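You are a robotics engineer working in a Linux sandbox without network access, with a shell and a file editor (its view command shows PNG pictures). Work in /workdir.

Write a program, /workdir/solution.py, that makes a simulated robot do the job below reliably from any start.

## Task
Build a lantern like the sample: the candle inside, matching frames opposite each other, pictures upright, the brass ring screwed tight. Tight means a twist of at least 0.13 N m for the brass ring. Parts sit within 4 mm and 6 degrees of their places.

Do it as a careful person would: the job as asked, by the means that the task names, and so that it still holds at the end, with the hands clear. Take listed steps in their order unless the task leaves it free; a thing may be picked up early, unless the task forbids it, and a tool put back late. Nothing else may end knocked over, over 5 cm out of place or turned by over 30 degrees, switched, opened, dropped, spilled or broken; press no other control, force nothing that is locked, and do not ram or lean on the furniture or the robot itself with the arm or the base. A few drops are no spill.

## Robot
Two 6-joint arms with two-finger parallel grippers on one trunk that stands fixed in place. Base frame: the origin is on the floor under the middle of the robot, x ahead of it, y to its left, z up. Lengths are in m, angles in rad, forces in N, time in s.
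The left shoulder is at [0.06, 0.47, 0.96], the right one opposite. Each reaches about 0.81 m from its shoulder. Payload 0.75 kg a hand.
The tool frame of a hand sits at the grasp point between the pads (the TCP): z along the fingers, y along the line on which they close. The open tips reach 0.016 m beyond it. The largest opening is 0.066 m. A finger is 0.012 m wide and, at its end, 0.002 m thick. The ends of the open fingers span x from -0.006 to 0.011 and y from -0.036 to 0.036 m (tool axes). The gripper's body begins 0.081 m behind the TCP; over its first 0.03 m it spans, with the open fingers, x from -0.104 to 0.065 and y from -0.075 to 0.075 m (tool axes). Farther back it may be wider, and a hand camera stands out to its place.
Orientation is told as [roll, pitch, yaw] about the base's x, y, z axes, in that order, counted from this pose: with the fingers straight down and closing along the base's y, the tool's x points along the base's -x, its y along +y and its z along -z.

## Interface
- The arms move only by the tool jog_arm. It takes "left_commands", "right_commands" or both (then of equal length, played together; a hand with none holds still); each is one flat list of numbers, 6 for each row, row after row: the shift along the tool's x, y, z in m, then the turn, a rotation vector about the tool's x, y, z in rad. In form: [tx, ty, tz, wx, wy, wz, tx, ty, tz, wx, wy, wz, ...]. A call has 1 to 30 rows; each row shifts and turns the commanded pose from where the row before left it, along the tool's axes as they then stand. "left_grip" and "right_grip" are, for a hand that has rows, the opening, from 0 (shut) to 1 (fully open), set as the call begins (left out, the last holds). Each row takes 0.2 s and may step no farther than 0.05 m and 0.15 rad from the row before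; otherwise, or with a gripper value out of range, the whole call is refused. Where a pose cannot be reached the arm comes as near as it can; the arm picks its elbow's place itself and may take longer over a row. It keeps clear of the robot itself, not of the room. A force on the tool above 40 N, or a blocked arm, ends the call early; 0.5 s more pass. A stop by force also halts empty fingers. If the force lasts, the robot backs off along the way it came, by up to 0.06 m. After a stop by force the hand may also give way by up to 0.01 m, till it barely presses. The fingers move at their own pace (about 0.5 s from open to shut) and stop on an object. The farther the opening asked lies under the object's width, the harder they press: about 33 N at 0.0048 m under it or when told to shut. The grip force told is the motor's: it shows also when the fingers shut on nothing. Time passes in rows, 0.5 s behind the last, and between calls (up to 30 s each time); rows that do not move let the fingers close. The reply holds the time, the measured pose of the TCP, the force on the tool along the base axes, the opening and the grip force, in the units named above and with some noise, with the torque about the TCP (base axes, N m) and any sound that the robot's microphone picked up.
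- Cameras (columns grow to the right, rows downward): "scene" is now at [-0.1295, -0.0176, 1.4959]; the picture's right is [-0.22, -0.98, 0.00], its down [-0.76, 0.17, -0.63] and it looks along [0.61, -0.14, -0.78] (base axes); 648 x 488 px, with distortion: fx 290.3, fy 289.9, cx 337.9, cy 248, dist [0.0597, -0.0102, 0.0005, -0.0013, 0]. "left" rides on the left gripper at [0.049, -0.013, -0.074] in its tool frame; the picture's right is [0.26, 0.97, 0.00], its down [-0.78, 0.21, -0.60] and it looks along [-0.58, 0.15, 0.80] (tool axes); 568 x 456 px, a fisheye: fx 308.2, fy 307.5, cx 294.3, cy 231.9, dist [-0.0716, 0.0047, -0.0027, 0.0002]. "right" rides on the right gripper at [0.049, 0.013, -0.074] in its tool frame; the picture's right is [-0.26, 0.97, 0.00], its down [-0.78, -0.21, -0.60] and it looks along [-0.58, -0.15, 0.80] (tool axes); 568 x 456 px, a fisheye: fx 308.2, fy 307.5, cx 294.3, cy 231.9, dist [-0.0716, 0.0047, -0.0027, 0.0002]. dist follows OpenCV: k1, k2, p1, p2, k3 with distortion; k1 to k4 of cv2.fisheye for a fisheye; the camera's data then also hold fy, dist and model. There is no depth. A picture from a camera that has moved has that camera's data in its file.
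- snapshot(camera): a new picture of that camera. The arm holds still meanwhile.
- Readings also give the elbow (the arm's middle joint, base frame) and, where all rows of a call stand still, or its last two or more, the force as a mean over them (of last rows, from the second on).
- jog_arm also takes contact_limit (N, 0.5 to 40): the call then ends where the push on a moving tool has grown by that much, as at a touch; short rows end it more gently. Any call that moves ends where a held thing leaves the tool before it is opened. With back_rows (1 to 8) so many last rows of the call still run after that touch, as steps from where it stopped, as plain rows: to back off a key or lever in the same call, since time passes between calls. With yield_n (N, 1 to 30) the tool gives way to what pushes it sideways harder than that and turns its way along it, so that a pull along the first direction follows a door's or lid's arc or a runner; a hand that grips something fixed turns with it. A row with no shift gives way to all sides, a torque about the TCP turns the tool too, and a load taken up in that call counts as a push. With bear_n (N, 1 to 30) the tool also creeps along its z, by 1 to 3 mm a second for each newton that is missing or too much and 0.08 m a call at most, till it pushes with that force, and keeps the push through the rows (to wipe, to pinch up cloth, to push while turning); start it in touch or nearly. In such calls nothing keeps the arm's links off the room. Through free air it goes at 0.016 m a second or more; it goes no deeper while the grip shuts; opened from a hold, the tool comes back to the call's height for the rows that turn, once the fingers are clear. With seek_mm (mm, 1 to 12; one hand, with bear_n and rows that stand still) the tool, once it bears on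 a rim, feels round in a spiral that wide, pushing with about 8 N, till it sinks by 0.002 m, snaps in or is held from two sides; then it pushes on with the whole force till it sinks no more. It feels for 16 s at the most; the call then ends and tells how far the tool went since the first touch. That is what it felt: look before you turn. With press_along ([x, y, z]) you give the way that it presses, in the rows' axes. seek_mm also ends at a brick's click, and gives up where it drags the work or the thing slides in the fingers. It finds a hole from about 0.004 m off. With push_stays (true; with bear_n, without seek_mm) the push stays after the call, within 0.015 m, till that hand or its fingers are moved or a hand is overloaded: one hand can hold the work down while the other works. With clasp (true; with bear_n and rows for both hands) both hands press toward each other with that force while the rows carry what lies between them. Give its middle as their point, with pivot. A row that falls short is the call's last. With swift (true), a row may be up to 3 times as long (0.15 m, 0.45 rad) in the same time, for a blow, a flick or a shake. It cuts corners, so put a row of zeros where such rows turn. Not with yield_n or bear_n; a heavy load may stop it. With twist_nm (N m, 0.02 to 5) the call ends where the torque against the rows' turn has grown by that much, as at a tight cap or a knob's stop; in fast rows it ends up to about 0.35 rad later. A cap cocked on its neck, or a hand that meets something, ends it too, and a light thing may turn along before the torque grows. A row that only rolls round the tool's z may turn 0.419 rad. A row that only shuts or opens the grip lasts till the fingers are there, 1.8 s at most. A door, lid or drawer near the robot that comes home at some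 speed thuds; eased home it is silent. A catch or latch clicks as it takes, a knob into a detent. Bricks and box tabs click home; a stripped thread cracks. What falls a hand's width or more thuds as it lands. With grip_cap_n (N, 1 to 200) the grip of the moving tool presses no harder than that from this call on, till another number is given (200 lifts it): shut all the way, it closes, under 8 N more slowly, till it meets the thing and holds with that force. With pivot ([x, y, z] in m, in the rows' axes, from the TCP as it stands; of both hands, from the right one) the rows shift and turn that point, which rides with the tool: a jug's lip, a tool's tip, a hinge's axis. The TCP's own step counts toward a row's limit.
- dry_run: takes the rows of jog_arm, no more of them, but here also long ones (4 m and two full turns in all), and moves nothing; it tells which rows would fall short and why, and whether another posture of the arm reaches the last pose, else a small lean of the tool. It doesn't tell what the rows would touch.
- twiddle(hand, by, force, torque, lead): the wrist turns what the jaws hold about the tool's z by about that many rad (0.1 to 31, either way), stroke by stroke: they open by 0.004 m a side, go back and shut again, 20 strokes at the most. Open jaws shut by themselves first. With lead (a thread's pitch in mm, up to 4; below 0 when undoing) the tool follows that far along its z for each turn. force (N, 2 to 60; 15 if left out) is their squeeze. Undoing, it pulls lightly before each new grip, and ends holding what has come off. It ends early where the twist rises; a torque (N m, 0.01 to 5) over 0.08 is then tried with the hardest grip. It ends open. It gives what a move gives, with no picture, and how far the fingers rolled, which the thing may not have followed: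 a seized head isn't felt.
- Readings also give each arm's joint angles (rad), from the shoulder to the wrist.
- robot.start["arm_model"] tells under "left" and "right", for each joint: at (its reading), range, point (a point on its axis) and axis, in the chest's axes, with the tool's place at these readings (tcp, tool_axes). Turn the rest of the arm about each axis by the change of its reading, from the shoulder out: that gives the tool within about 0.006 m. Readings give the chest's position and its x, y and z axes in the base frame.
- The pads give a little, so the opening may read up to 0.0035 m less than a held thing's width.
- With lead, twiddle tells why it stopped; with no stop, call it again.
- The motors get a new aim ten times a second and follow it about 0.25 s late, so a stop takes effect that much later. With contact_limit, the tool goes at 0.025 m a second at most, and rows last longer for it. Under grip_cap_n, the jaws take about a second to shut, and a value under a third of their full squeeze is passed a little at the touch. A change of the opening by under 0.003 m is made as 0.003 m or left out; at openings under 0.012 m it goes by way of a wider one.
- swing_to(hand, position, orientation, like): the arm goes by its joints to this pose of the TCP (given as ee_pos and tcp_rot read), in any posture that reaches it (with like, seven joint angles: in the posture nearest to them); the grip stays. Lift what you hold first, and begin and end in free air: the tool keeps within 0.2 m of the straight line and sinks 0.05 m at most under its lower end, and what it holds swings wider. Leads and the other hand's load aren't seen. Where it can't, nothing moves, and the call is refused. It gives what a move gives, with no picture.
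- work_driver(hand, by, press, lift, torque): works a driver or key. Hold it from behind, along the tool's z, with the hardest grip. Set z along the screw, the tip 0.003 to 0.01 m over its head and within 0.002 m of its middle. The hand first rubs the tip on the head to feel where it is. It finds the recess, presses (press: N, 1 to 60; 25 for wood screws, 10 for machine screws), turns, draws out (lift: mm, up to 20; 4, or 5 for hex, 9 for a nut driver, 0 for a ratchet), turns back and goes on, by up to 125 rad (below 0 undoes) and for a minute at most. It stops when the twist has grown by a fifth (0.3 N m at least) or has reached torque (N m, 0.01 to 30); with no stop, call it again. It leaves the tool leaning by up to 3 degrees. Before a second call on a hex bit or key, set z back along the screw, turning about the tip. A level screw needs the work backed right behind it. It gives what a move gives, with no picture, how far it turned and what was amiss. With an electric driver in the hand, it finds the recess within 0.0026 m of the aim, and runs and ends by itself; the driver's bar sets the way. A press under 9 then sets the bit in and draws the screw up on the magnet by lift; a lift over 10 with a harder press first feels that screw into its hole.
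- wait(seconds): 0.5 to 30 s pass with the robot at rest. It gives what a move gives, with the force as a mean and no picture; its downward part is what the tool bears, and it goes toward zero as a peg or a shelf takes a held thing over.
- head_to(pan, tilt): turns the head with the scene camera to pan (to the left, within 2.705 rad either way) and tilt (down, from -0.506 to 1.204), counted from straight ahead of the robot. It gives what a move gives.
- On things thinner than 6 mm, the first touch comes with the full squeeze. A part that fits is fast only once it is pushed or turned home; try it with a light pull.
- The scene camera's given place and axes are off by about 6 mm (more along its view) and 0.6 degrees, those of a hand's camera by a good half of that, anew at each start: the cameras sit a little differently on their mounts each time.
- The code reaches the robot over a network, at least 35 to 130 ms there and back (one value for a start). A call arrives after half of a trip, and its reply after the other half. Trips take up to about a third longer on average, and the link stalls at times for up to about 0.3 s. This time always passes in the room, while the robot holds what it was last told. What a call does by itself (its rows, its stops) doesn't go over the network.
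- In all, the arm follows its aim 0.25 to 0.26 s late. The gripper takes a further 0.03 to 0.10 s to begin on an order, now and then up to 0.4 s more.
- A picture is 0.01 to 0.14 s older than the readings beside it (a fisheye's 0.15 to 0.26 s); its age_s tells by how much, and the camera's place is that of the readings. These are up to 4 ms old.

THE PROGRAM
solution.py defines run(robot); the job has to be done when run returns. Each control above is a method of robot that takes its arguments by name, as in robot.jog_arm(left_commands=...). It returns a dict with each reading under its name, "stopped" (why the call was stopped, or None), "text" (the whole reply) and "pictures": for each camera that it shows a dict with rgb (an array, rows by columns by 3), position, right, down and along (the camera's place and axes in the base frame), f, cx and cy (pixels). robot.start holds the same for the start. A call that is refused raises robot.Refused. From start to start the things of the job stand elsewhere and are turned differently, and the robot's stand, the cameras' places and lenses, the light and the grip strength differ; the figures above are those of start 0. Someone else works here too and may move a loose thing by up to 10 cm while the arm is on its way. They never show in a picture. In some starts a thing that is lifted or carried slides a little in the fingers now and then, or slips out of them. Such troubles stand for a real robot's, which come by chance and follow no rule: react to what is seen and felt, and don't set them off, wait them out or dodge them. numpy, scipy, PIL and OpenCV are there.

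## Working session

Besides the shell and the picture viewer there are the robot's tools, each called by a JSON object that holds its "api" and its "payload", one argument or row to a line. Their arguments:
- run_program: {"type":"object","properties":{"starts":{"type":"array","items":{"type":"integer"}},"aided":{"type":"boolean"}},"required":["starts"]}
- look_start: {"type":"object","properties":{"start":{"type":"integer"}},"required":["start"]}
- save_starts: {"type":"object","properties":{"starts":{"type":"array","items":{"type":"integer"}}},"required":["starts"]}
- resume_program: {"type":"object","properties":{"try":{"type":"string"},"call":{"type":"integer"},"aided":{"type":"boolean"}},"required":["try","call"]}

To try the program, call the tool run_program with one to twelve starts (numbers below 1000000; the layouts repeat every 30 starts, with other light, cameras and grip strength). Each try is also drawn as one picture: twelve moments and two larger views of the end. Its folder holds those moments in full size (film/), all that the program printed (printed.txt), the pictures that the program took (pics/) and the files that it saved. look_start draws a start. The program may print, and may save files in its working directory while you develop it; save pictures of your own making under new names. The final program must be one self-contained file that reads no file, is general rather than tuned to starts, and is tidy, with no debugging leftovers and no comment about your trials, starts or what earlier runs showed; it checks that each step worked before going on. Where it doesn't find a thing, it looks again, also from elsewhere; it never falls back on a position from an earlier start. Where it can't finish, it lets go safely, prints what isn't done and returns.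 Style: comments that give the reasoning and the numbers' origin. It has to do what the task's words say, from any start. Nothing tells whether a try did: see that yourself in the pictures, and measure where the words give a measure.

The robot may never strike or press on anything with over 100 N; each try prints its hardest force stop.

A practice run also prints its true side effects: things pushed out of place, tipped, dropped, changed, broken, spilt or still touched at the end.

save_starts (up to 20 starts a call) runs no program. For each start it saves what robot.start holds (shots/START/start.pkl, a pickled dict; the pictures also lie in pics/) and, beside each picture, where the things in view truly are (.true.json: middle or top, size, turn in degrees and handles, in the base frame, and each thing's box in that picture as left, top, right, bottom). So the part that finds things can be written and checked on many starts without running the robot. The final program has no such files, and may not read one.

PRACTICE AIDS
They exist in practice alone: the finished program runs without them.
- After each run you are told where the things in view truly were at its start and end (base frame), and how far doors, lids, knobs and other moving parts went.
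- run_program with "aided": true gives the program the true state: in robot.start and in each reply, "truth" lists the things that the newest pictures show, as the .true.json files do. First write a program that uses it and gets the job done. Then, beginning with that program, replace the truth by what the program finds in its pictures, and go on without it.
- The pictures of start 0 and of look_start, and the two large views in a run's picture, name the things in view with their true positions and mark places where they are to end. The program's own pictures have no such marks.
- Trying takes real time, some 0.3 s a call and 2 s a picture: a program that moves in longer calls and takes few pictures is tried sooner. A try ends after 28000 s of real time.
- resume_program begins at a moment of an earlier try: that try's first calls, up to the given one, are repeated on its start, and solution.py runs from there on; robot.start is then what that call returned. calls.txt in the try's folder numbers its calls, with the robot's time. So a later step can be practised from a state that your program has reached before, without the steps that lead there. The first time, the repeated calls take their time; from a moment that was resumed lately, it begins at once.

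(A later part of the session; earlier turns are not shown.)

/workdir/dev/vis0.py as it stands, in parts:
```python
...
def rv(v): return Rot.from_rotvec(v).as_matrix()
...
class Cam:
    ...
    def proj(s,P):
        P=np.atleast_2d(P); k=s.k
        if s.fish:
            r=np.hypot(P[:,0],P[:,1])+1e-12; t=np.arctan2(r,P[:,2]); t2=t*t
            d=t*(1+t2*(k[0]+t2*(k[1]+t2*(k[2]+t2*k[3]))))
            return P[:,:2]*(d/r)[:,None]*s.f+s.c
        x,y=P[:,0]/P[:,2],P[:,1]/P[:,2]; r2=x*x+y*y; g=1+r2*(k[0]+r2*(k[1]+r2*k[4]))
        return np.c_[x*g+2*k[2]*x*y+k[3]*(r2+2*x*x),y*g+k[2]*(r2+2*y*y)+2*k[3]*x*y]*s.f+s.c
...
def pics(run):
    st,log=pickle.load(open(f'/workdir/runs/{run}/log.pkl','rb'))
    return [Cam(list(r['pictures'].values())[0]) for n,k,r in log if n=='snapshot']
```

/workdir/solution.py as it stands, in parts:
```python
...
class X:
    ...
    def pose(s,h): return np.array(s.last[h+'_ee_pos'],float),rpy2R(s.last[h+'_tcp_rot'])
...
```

View /workdir/tmp/a.png

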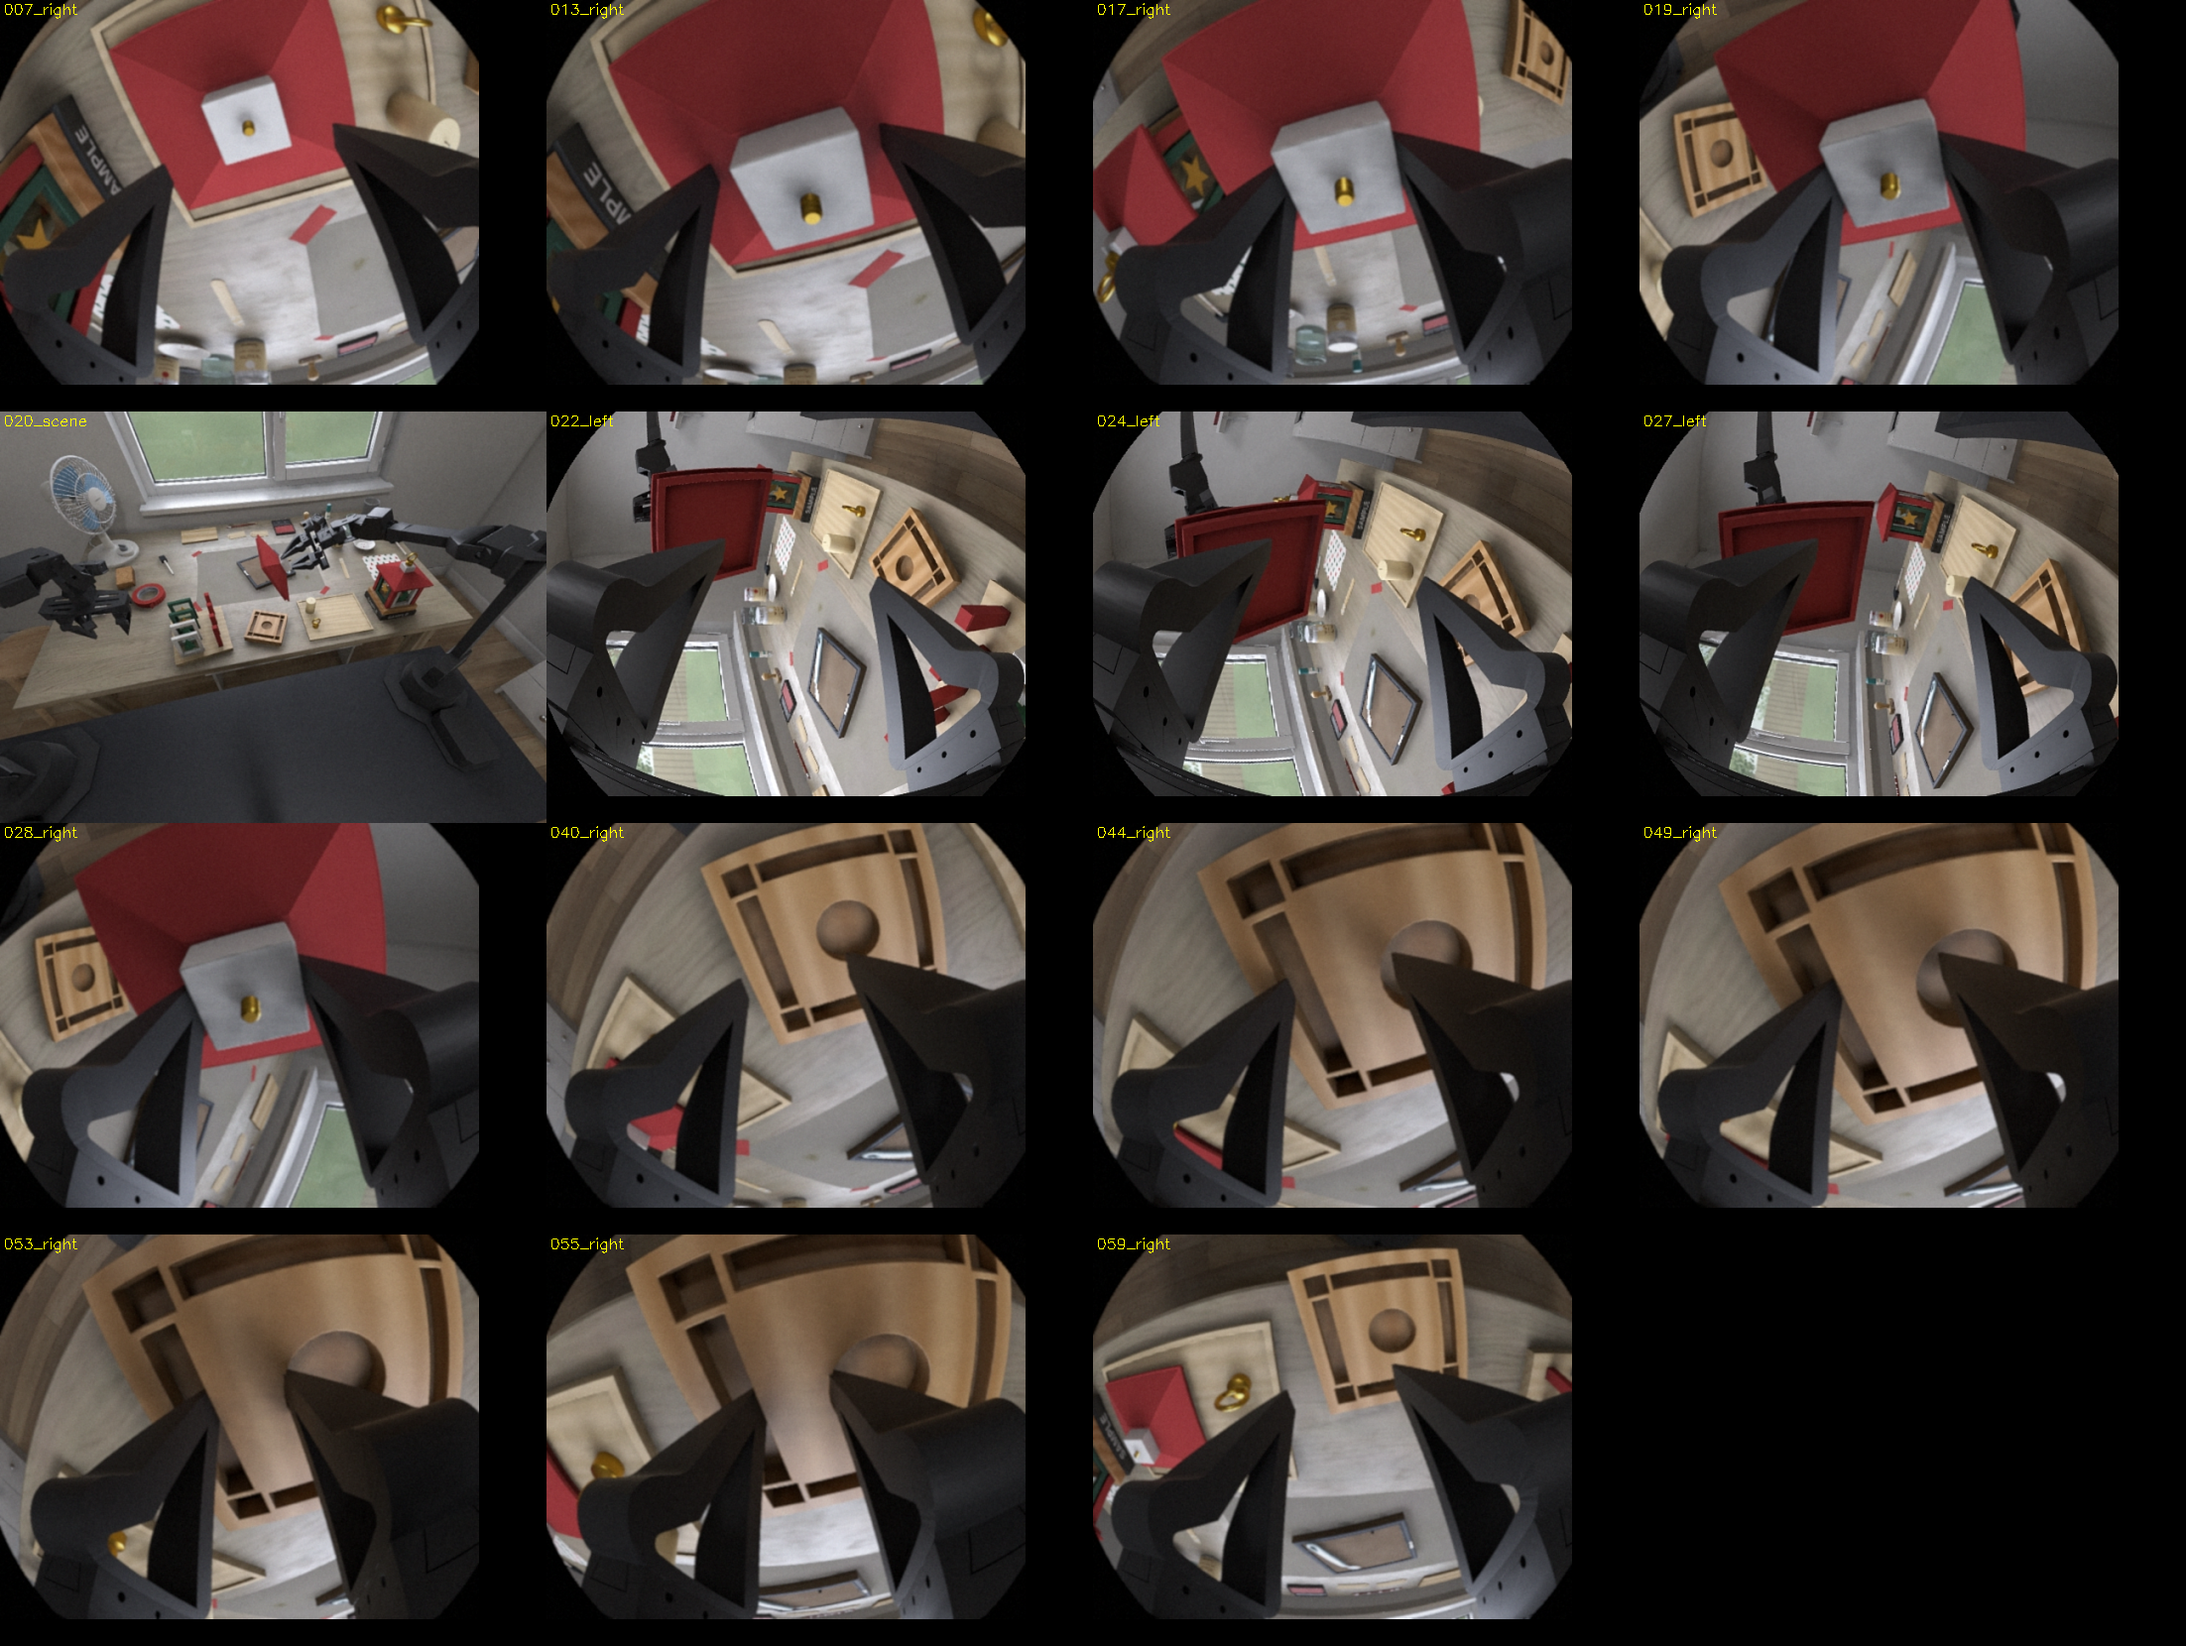

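```bash
cd /workdir
python3 - <<'E'
import cv2,numpy as np
o=[]
for n in('022','024','027'):
    im=cv2.imread(f'runs/007_start0/pics/{n}_left.png')[50:290,80:300]
    im=(255*(im/255.)**0.6).astype(np.uint8)
    o.append(cv2.resize(im,None,fx=3,fy=3,interpolation=cv2.INTER_CUBIC))
cv2.imwrite('tmp/a.png',np.hstack(o))
E
```

```text
(no output)
```

View /workdir/tmp/a.png

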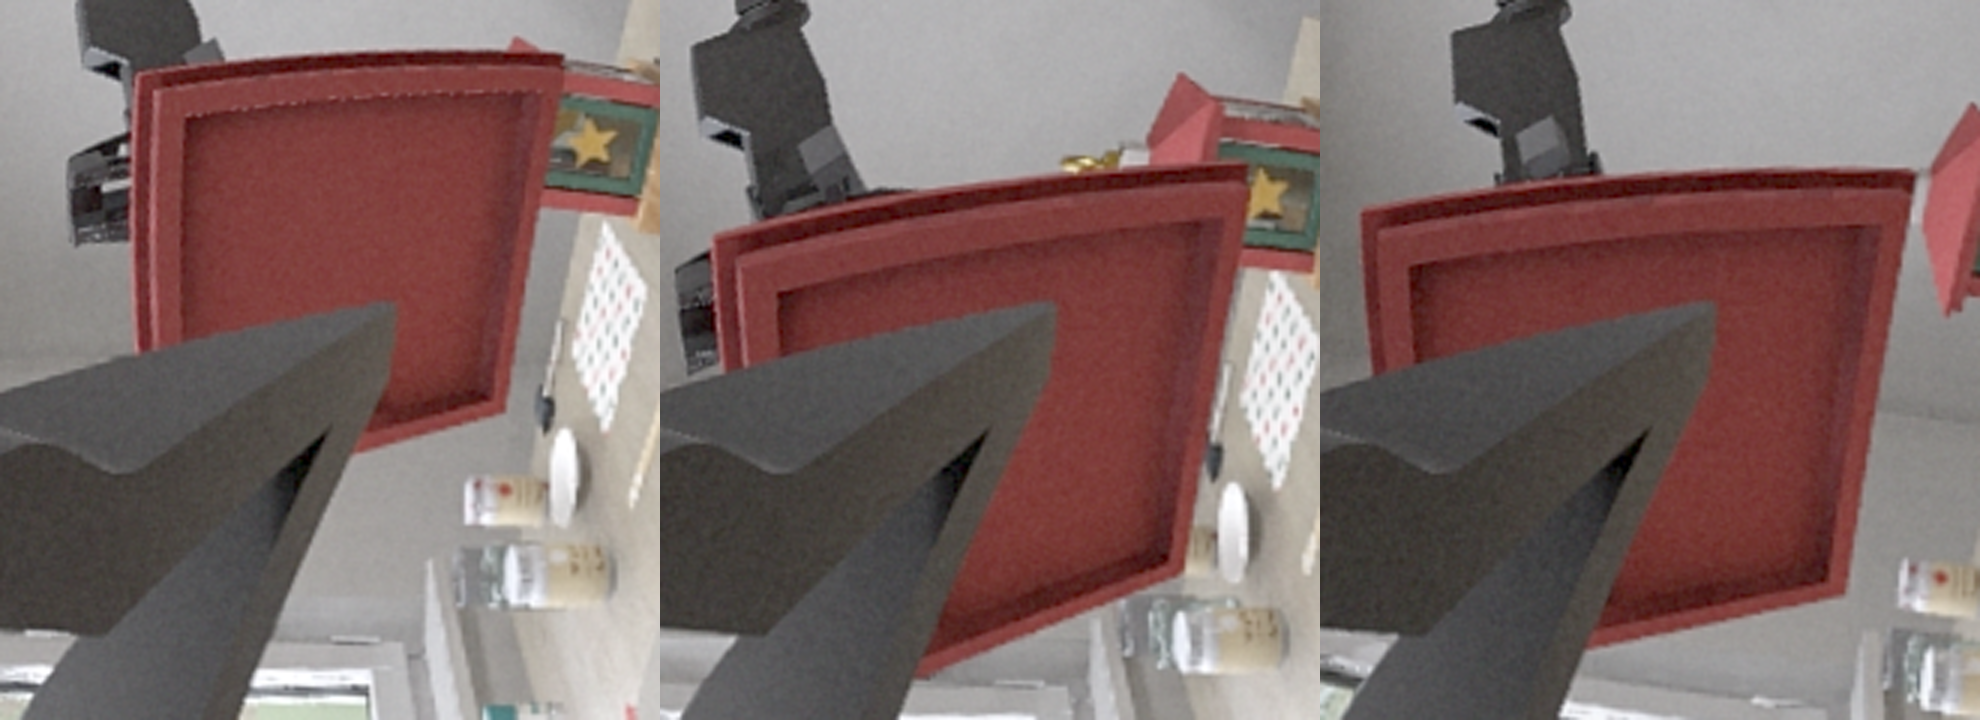

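```bash
cd /workdir && cat > tmp/t.py <<'E'
import sys; sys.path.insert(0,'/workdir/dev')
from vis0 import *
C=pics('007_start0')
obs={5:(0,dict(e0=(137,73),e1=(563,55),o0=(157,92),o1=(558,70),o2=(503,410),i0=(187,117),i1=(543,90),i2=(493,397),c1=(523,95),c2=(473,396))),
6:(660,dict(e0=(713,232),e1=(1246,165),o0=(740,268),o1=(1245,183),o2=(1184,572),i0=(778,291),i1=(1222,215),i2=(1170,558),c1=(1200,220),c2=(1148,552))),
7:(1320,dict(e0=(1362,212),e1=(1916,170),o0=(1378,236),o1=(1911,190),o2=(1845,595),i0=(1409,265),i1=(1880,226),i2=(1829,578),c1=(1860,228),c2=(1808,575)))}
sg=[(-1,-1),(1,-1),(1,1)]
def res(x):
    o,i,d,e=x[:4]; out=[]
    for n,(k,(off,ob)) in enumerate(obs.items()):
        R=rv(x[4+6*n:7+6*n]); t=x[7+6*n:10+6*n]
        for nm,uv in ob.items():
            h,z={'e':(.073,e),'o':(o,0),'i':(i,0),'c':(i,d)}[nm[0]]; s=sg[int(nm[1])]
            uv=np.array([(uv[0]-off+.5)/3-.5+80,(uv[1]+.5)/3-.5+50])
            out+=list(C[k].proj(R@[s[0]*h,s[1]*h,z]+t)[0]-uv)
    return np.r_[out,(d-e)*1000]
x0=np.r_[.067,.059,.01,.01,np.tile([0,0,0,-.08,-.05,.25],3)]
r=least_squares(res,x0); print(r.x[:4],np.abs(r.fun).mean())
E
python3 tmp/t.py
```

```text
[0.0674 0.0592 0.0045 0.0024] 1.8823795369468346
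```

```bash
cd /workdir && cat >> tmp/t.py <<'E'
print(r.fun.round(1)); print(r.x[4:].reshape(3,6))
for s in range(12):
    rng=np.random.default_rng(s); x0=np.r_[.067,.059,.01,.01,np.tile(np.r_[rng.normal(size=3)*.6,-.08,-.05,.25],3)]
    r=least_squares(res,x0); print(r.x[:4],np.abs(r.fun).mean())
print([ (c.pos,c.fish) for c in C[4:9]])
E
python3 tmp/t.py
```

```text
[0.0674 0.0592 0.0045 0.0024] 1.8823795369468346
[ 5.9  5.   3.2  3.7  1.3 -0.6 -1.4 -0.4  3.6  3.2 -4.8 -5.3 -6.  -2.8 -4.6 -3.2  0.6 -0.8  2.4  1.   0.4  2.7  3.  -0.2  0.4 -1.8 -1.2  1.1 -1.1 -0.  -0.1 -0.4 -2.9
  0.3 -2.1  0.9  1.1 -3.   2.7  0.5 -1.7  0.5  2.1  1.2  0.6  0.  -1.9  1.6 -1.   0.2  1.6 -0.1 -2.2 -0.8 -2.2  1.1  1.8 -3.1  2.8 -0.5  2.1]
[[-0.4582 -0.0968  0.0203 -0.0947 -0.0901  0.216 ]
 [ 0.6762 -0.7845 -0.0678 -0.0778 -0.0244  0.2309]
 [ 0.6423 -0.6218 -0.0026 -0.083  -0.0254  0.2289]]
[0.0681 0.0594 0.007  0.0076] 0.9397341310705967
[0.0681 0.0594 0.007  0.0076] 0.9397338420529449
[0.0681 0.0594 0.007  0.0076] 0.939733738255287
[0.0681 0.0594 0.007  0.0076] 0.9397336695644269
[ 0.0676  0.0629  0.0004 -0.0081] 3.1593472094621187
[ 0.0676  0.0629  0.0004 -0.0081] 3.159340187857018
[0.0681 0.0594 0.007  0.0076] 0.9397337339833505
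[ 0.0672  0.061   0.0011 -0.0054] 2.9813431792751532
[ 0.0676  0.0629  0.0004 -0.0081] 3.159343554637777
[ 0.0676  0.0629  0.0004 -0.0081] 3.1593408144185107
[ 0.0676  0.0629  0.0004 -0.0081] 3.1593436539934263
[0.0681 0.0594 0.007  0.0076] 0.9397337191247838
[(array([-0.1294, -0.0176,  1.4959]), False), (array([0.3117, 0.1693, 1.0568]), True), (array([0.2874, 0.1018, 1.0551]), True), (array([0.2903, 0.102 , 1.0044]), True), (array([ 0.3532, -0.2128,  1.1062]), True)]
```

```bash
mkdir -p /workdir/src && cd /workdir/src
cat > a_geometry.py <<'E'
import cv2
import numpy as np
from scipy.optimize import least_squares
from scipy.spatial import ConvexHull
from scipy.spatial.transform import Rotation

MM = 0.001
DEG = np.pi / 180
X, Y, Z = np.eye(3)


class Trouble(Exception):
    """A step did not work; the message says what was seen or felt."""


# ---------------------------------------------------------------- geometry
# A pose is a 4 x 4 matrix; a twist is a shift and a rotation vector.

def shift(x=0.0, y=0.0, z=0.0):
    T = np.eye(4)
    T[:3, 3] = x, y, z
    return T


def turn(vector):
    T = np.eye(4)
    T[:3, :3] = cv2.Rodrigues(np.asarray(vector, float))[0]
    return T


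def frame(origin, x, y, z):
    T = shift(*origin)
    T[:3, :3] = np.column_stack([x, y, z])
    return T


def twist(six):
    return shift(*six[:3]) @ turn(six[3:])


def twist_of(T):
    return np.r_[T[:3, 3], Rotation.from_matrix(T[:3, :3]).as_rotvec()]


def inv(T):
    return np.linalg.inv(T)


def carry(T, points):
    return np.asarray(points) @ T[:3, :3].T + T[:3, 3]


def unit(v):
    return v / (np.linalg.norm(v, axis=-1, keepdims=True) + 1e-12)


def norm(v):
    return np.linalg.norm(v, axis=-1)


def wrap(angle, period=2 * np.pi):
    return (angle + period / 2) % period - period / 2


def heading(v):
    return np.arctan2(v[1], v[0])


def level(azimuth):
    return np.array([np.cos(azimuth), np.sin(azimuth), 0.0])


def standing(position, yaw):
    return shift(*position) @ turn(yaw * Z)


def lean_of(T):
    """The angle between a thing's own z and the vertical."""
    return np.arccos(np.clip(T[2, 2], -1, 1))


def pointing(position, azimuth, tilt):
    """A tool pose with level jaws: the fingers point down, tilted towards
    the azimuth, and the hand's camera is on the side that they come from."""
    return standing(position, azimuth) @ turn((np.pi - tilt) * Y)

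E
cat > b_arm.py <<'E'

# -------------------------------------------------------------------- arms
# Link lengths and joint ranges as robot.start["arm_model"] gives them.
ELBOW = np.array([0.0595, 0.0, 0.3])
FOREARM = 0.3
WRIST_TO_TCP = 0.1998
JOINT_LOW = np.array([-3.054, -1.815, 0.035, -3.054, -1.833, -3.054])
JOINT_HIGH = np.array([3.054, 1.222, 3.107, 3.054, 2.199, 3.054])
STRETCH = 0.598        # shoulder to wrist; the elbow is straight at 0.606
OPENING = 0.066
# The joints trail their command by a dead band of friction. These are first
# guesses of its half widths (rad); each arm refines them as it moves.
DEAD_BAND = np.array([3, 20, 7, 3, 4, 3]) * 1e-3


class Arm:
    """One arm, moved in true coordinates.

    Two things lie between a command and the true tool: the dead band of each
    joint, which shows in the readings, and an offset of each joint, which
    shows only in pictures (see Survey). Both are taken out here.
    """

    def __init__(self, link, hand):
        self.link, self.hand = link, hand
        side = 1 if hand == 'left' else -1
        self.shoulder = np.array([0.06, 0.47 * side, 0.9601])
        self.sense = np.array([-side, 1, 1, -side, 1, -side])
        self.offsets = np.zeros(6)
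        self.read(link.robot.start)
        picture = link.robot.start['pictures'][hand]
        self.told_mount = inv(self.fk(self.q)) @ camera_pose(picture)
        self.mount = self.told_mount.copy()
        self.band = np.column_stack([np.zeros(6), DEAD_BAND])  # middle, half
        self.band_cov = np.array([np.diag([b, b / 3]) ** 2 for b in DEAD_BAND])
        self.way = np.ones(6)           # how each joint last moved
        self.lag = np.zeros(6)          # reading less command, as allowed for
        self.aim = self.q.copy()        # where the readings should end up
        self.command = self.fk(self.q)
        self.load = None                # the Body in the jaws

    def fk(self, q):
        return (shift(*self.shoulder) @ turn(q[0] * Z) @ turn(q[1] * Y)
                @ shift(*ELBOW) @ turn(q[2] * Y) @ shift(z=FOREARM)
                @ turn(q[3] * Z) @ turn(q[4] * Y) @ turn(q[5] * Z)
                @ shift(z=WRIST_TO_TCP))

    def wrist(self, T):
        return T[:3, 3] - WRIST_TO_TCP * T[:3, 2]

    def stretch(self, T):
        return norm(self.wrist(T) - self.shoulder)

    def ik(self, T):
        """Joint angles with the elbow up and the wrist bent down."""
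        w = self.wrist(T) - self.shoulder
        upper = norm(ELBOW)
        cosine = (w @ w - upper ** 2 - FOREARM ** 2) / (2 * upper * FOREARM)
        bend = np.arccos(np.clip(cosine, -1, 1))
        crank = np.arctan2(ELBOW[0], ELBOW[2])
        rise = np.arctan2(norm(w[:2]), w[2]) - np.arctan2(
            FOREARM * np.sin(bend), upper + FOREARM * np.cos(bend))
        M = (turn(heading(w) * Z) @ turn((rise + bend) * Y)).T @ T
        return np.array([heading(w), rise - crank, bend + crank,
                         np.arctan2(M[1, 2], M[0, 2]),
                         np.arccos(np.clip(M[2, 2], -1, 1)),
                         np.arctan2(M[2, 1], -M[2, 0])])

    def reaches(self, T, spare=0.0):
        """Whether a true pose is in reach, with some metres to spare, and
        clear of the joints' stops and of the straight wrist."""
        q = self.ik(T) - self.offsets
        margin = 0.05 + 5 * spare
        return (self.stretch(T) < STRETCH - spare and q[2] > 0.42
                and q[4] > 0.15 + margin and abs(q[3]) < 2.0
                and (q > JOINT_LOW + margin).all()
                and (q < JOINT_HIGH - margin).all())

    def read(self, reply):
        # The TCP is told more finely (0.1 mm) than the joints (1 mrad), so
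        # the three large joints are reckoned from it.
        q = np.delete(reply[self.hand + '_joint angles'], 2) * self.sense
        T = self.fk(q)
        T[:3, 3] = reply[self.hand + '_ee_pos']
        self.q = np.r_[self.ik(T)[:3], q[3:]]
        self.width = reply[self.hand + '_gripper_width']
        self.squeeze = reply[self.hand + '_finger_force']
        self.torque = np.array(reply[self.hand + '_ft_torque'])

    def tool(self):
        return self.fk(self.q + self.offsets)

    def target(self):
        return self.fk(self.aim + self.offsets)

    def swing(self, T):
        """Go by the joints. This also ties the command to a known pose."""
        rpy = Rotation.from_matrix(T[:3, :3] @ np.diag([-1, 1, -1]))
        self.link.call('swing_to', hand=self.hand, position=T[:3, 3].tolist(),
                       orientation=rpy.as_euler('xyz').tolist())
        self.command, self.aim, self.lag = T, self.ik(T), np.zeros(6)

    def line(self, start, goal, step):
        """Poses from start to goal, or None if one is out of reach. The wrist
        goes straight, since that line never leaves the ball of reach."""
        spin = twist_of(inv(start) @ goal)[3:]
        length = norm(goal[:3, 3] - start[:3, 3])
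        a, b = self.wrist(start), self.wrist(goal)
        spins = [spin]
        if norm(spin) > 1.5:            # the wrist's stop may be in the way
            spins.append(spin - 2 * np.pi * unit(spin))
        for spin in spins:
            count = int(np.ceil(max(length, norm(spin) / 4, 1e-6) / step))
            poses = []
            for s in np.arange(1, count + 1) / count:
                T = start @ turn(s * spin)
                T[:3, 3] = a + s * (b - a) + WRIST_TO_TCP * T[:3, 2]
                poses.append(T)
            joints = np.array([self.ik(T) for T in [start] + poses])
            if (abs(np.diff(joints, axis=0)).max() < 0.7
                    and all(self.reaches(T, -3 * MM) for T in poses[1:])
                    and self.reaches(goal, -3 * MM)):
                return poses
        return None

    def play(self, commands, **options):
        """Send commanded poses as rows; True if they all ran."""
        rows = []
        for T in commands:
            six = twist_of(inv(self.command) @ T)
            count = int(max(norm(six[:3]) / 0.048, norm(six[3:]) / 0.14)) + 1
            start = self.command
            for s in np.arange(1, count + 1) / count:
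                ahead = start @ twist(s * six)
                rows.append(twist_of(inv(self.command) @ ahead))
                self.command = ahead
        for first in range(0, len(rows), 30):
            options[self.hand + '_commands'] = np.ravel(
                rows[first:first + 30]).tolist()
            reply = self.link.call('jog_arm', **options)
            if reply['stopped'] or 'pose is now the measured' in reply['text']:
                self.command, self.aim = self.fk(self.q), self.q.copy()
                self.lag = np.zeros(6)
                return False
        return True

    def drive(self, path, start, free):
        """Follow joint angles. A joint that reverses gets its command moved
        across the dead band first. In free air the band is learnt."""
        commands, driven, before = [], np.zeros(6, bool), start
        for q in path:
            moving = abs(q - before) > 1e-4
            way = np.where(moving, np.sign(q - before), self.way)
            lag = np.where(moving, self.band[:, 0] - way * self.band[:, 1],
                           self.lag)
            if not commands and abs(lag - self.lag).max() > 2e-3:
                commands.append(self.fk(before - lag))
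            commands.append(self.fk(q - lag))
            self.way, self.lag, driven, before = way, lag, driven | moving, q
        self.aim = path[-1]
        if not self.play(commands):
            raise Trouble(f'the {self.hand} arm was stopped on its way')
        if free:
            self.learn(driven, norm(path[-1] - start))

    def learn(self, driven, distance):
        """A Kalman step for each band; bands drift as the posture changes."""
        seen = self.q - (self.aim - self.lag)
        for j in range(6):
            drift = 4e-4 + DEAD_BAND[j] * min(distance, 0.5)
            self.band_cov[j] += np.diag([drift, drift / 3]) ** 2
            if driven[j]:
                h = np.array([1, -self.way[j]])
                cov = self.band_cov[j]
                gain = cov @ h / (h @ cov @ h + 6e-4 ** 2)
                self.band[j] += gain * (seen[j] - h @ self.band[j])
                self.band_cov[j] = cov - np.outer(gain, h @ cov)
        self.band[:, 1] = np.clip(self.band[:, 1], 0, 2.5 * DEAD_BAND)

    def move(self, *goals, step=0.03, free=True):
        """Go through true poses, by so many metres a row. In touch with
        something (not free) the way starts from the last target, so that the
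        arm's own spring keeps up whatever push it had."""
        start = self.q if free else self.aim
        poses = [self.fk(start + self.offsets)]
        for goal in goals:
            leg = self.line(poses[-1], goal, step)
            if leg is None:
                raise Trouble(f'a pose is out of reach of the {self.hand} arm')
            poses += leg
        self.drive([self.ik(T) - self.offsets for T in poses[1:]], start, free)

    def miss(self):
        """How far the tool is off its target (m), turns taken at 0.1 m."""
        six = twist_of(inv(self.target()) @ self.tool())
        return max(norm(six[:3]), 0.1 * norm(six[3:]))

    def settle(self, tolerance=1 * MM):
        """Trim the joints in free air till the tool is at its target."""
        for _ in range(5):
            if self.miss() < tolerance:
                break
            off = abs(self.aim - self.q) > tolerance / 1.2
            self.drive([self.aim], np.where(off, self.q, self.aim), True)

    def grip(self, width, force=200):
        """Set the jaws' opening (m); 0 shuts them on what is between."""
        self.play([self.command], grip_cap_n=force,
                  **{self.hand + '_grip': float(min(width / OPENING, 1))})


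def camera_pose(picture):
    T = frame(picture['position'], picture['right'], picture['down'],
              picture['along'])
    return twist(twist_of(T))


class Link:
    """The robot, with the arms' readings kept up to date."""

    def __init__(self, robot):
        self.robot = robot
        self.arms = [Arm(self, 'left'), Arm(self, 'right')]

    def call(self, name, **arguments):
        try:
            reply = getattr(self.robot, name)(**arguments)
        except self.robot.Refused as refusal:
            raise Trouble(f'{name} was refused: {refusal}') from None
        if 'left_ee_pos' in reply:
            for arm in self.arms:
                arm.read(reply)
        return reply

E
cat > ../dev/dbg.py <<'E'

# ---- development logging (not part of the final program)
import pickle, time
np.set_printoptions(precision=2, suppress=True, linewidth=170)
LOG = []
_call = Link.call
def _logged(self, name, **k):
    r = _call(self, name, **k)
    st = {a.hand: dict(q=a.q.copy(), aim=a.aim.copy(), lag=a.lag.copy(), off=a.offsets.copy(), mount=a.mount.copy(), width=a.width, band=a.band.copy()) for a in self.arms}
    LOG.append((name, k, r, st))
    if r.get('stopped') or 'pose is now' in r['text'] or 'sound' in r['text'] or 'heard' in r['text']:
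        print('  !!', len(LOG), name, [l for l in r['text'].split('\n') if not l.startswith(('left', 'right', 'chest', 'head', 'time'))])
    return r
Link.call = _logged
def save_log(robot):
    pickle.dump((robot.start, LOG), open('log.pkl', 'wb'))
E
cat > ../dev/mk.sh <<'E'
#!/bin/bash
# usage: mk.sh [extra files]  -> solution.py
cd /workdir; cat src/[a-z]_*.py "$@" > solution.py; python3 -m py_compile solution.py && wc -l solution.py
E
chmod +x ../dev/mk.sh
cat > ../dev/e6.py <<'E'
def aim_camera(arm, target, dist, az, slant, roll=0):
    # line of sight at `slant` from vertical, towards azimuth
    T = pointing([0,0,0], az, slant) @ turn(roll*Z) @ turn(16*DEG*Y)
    sight = level(az)*np.sin(slant) - Z*np.cos(slant)
    T[:3,3] = target - dist*sight - T[:3,:3] @ arm.mount[:3,3]
    return T
def run(robot):
    L = Link(robot); l, r = L.arms
    def snap(a):
        L.call('wait', seconds=0.5); L.call('snapshot', camera=a.hand)
    try:
        t0=time.time()
        l.swing(pointing([.3,.3,1.05],-.5,0)); r.swing(pointing([.3,-.3,1.05],.5,0))
        L.call('snapshot', camera='scene')
        tr = {t['name']: t for t in robot.start['truth']}
        b = np.array(tr['lantern base']['centre'])+[0,0,.013]
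        for a in (r, l):
            az = heading(b-a.shoulder); home = a.target()
            snap(a)
            for d,da,sl,ro in [(.33,0,25,0),(.25,0,10,0),(.22,35,35,0),(.22,-35,35,0),(.25,0,45,0),(.22,0,20,70),(.22,0,20,-70)]:
                for k in range(12):
                    T = aim_camera(a,b,d+.01*k,az+da*DEG,(sl+3*k)*DEG,ro*DEG)
                    if a.reaches(T,.02) and T[2,3]>.91: break
                else: print('skip'); continue
                a.move(T); m0=a.miss(); n=len(LOG); a.settle(.7*MM)
                print(a.hand,k,'miss',round(m0*1e3,1),round(a.miss()*1e3,1),len(LOG)-n,a.band[:,0]*1e3,a.band[:,1]*1e3)
                snap(a)
            a.move(home)
        print('real', time.time()-t0)
        if abs(b[0]-.422)<.002:
            # hands seen by each other
            l.move(pointing([.36,.02,1.0],-.9,0.0))
            for az,sl in [(60,80),(95,80),(60,55)]:
                r.move(aim_camera(r,np.array([.36,.02,1.08]),.32,az*DEG,sl*DEG))
                for yaw in (-120,-75,-30,15,60):
                    l.move(pointing([.36,.02,1.0],yaw*DEG,0)); snap(r)
            r.move(pointing([.3,-.3,1.05],.5,0)); l.move(pointing([.45,.3,.95],0,.3))
            for w in (.066,.04,.016,0):
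                l.grip(w); snap(l); print(l.width)
    finally: save_log(robot)
E
../dev/mk.sh dev/dbg.py dev/e6.py
```

```text
376 solution.py
```

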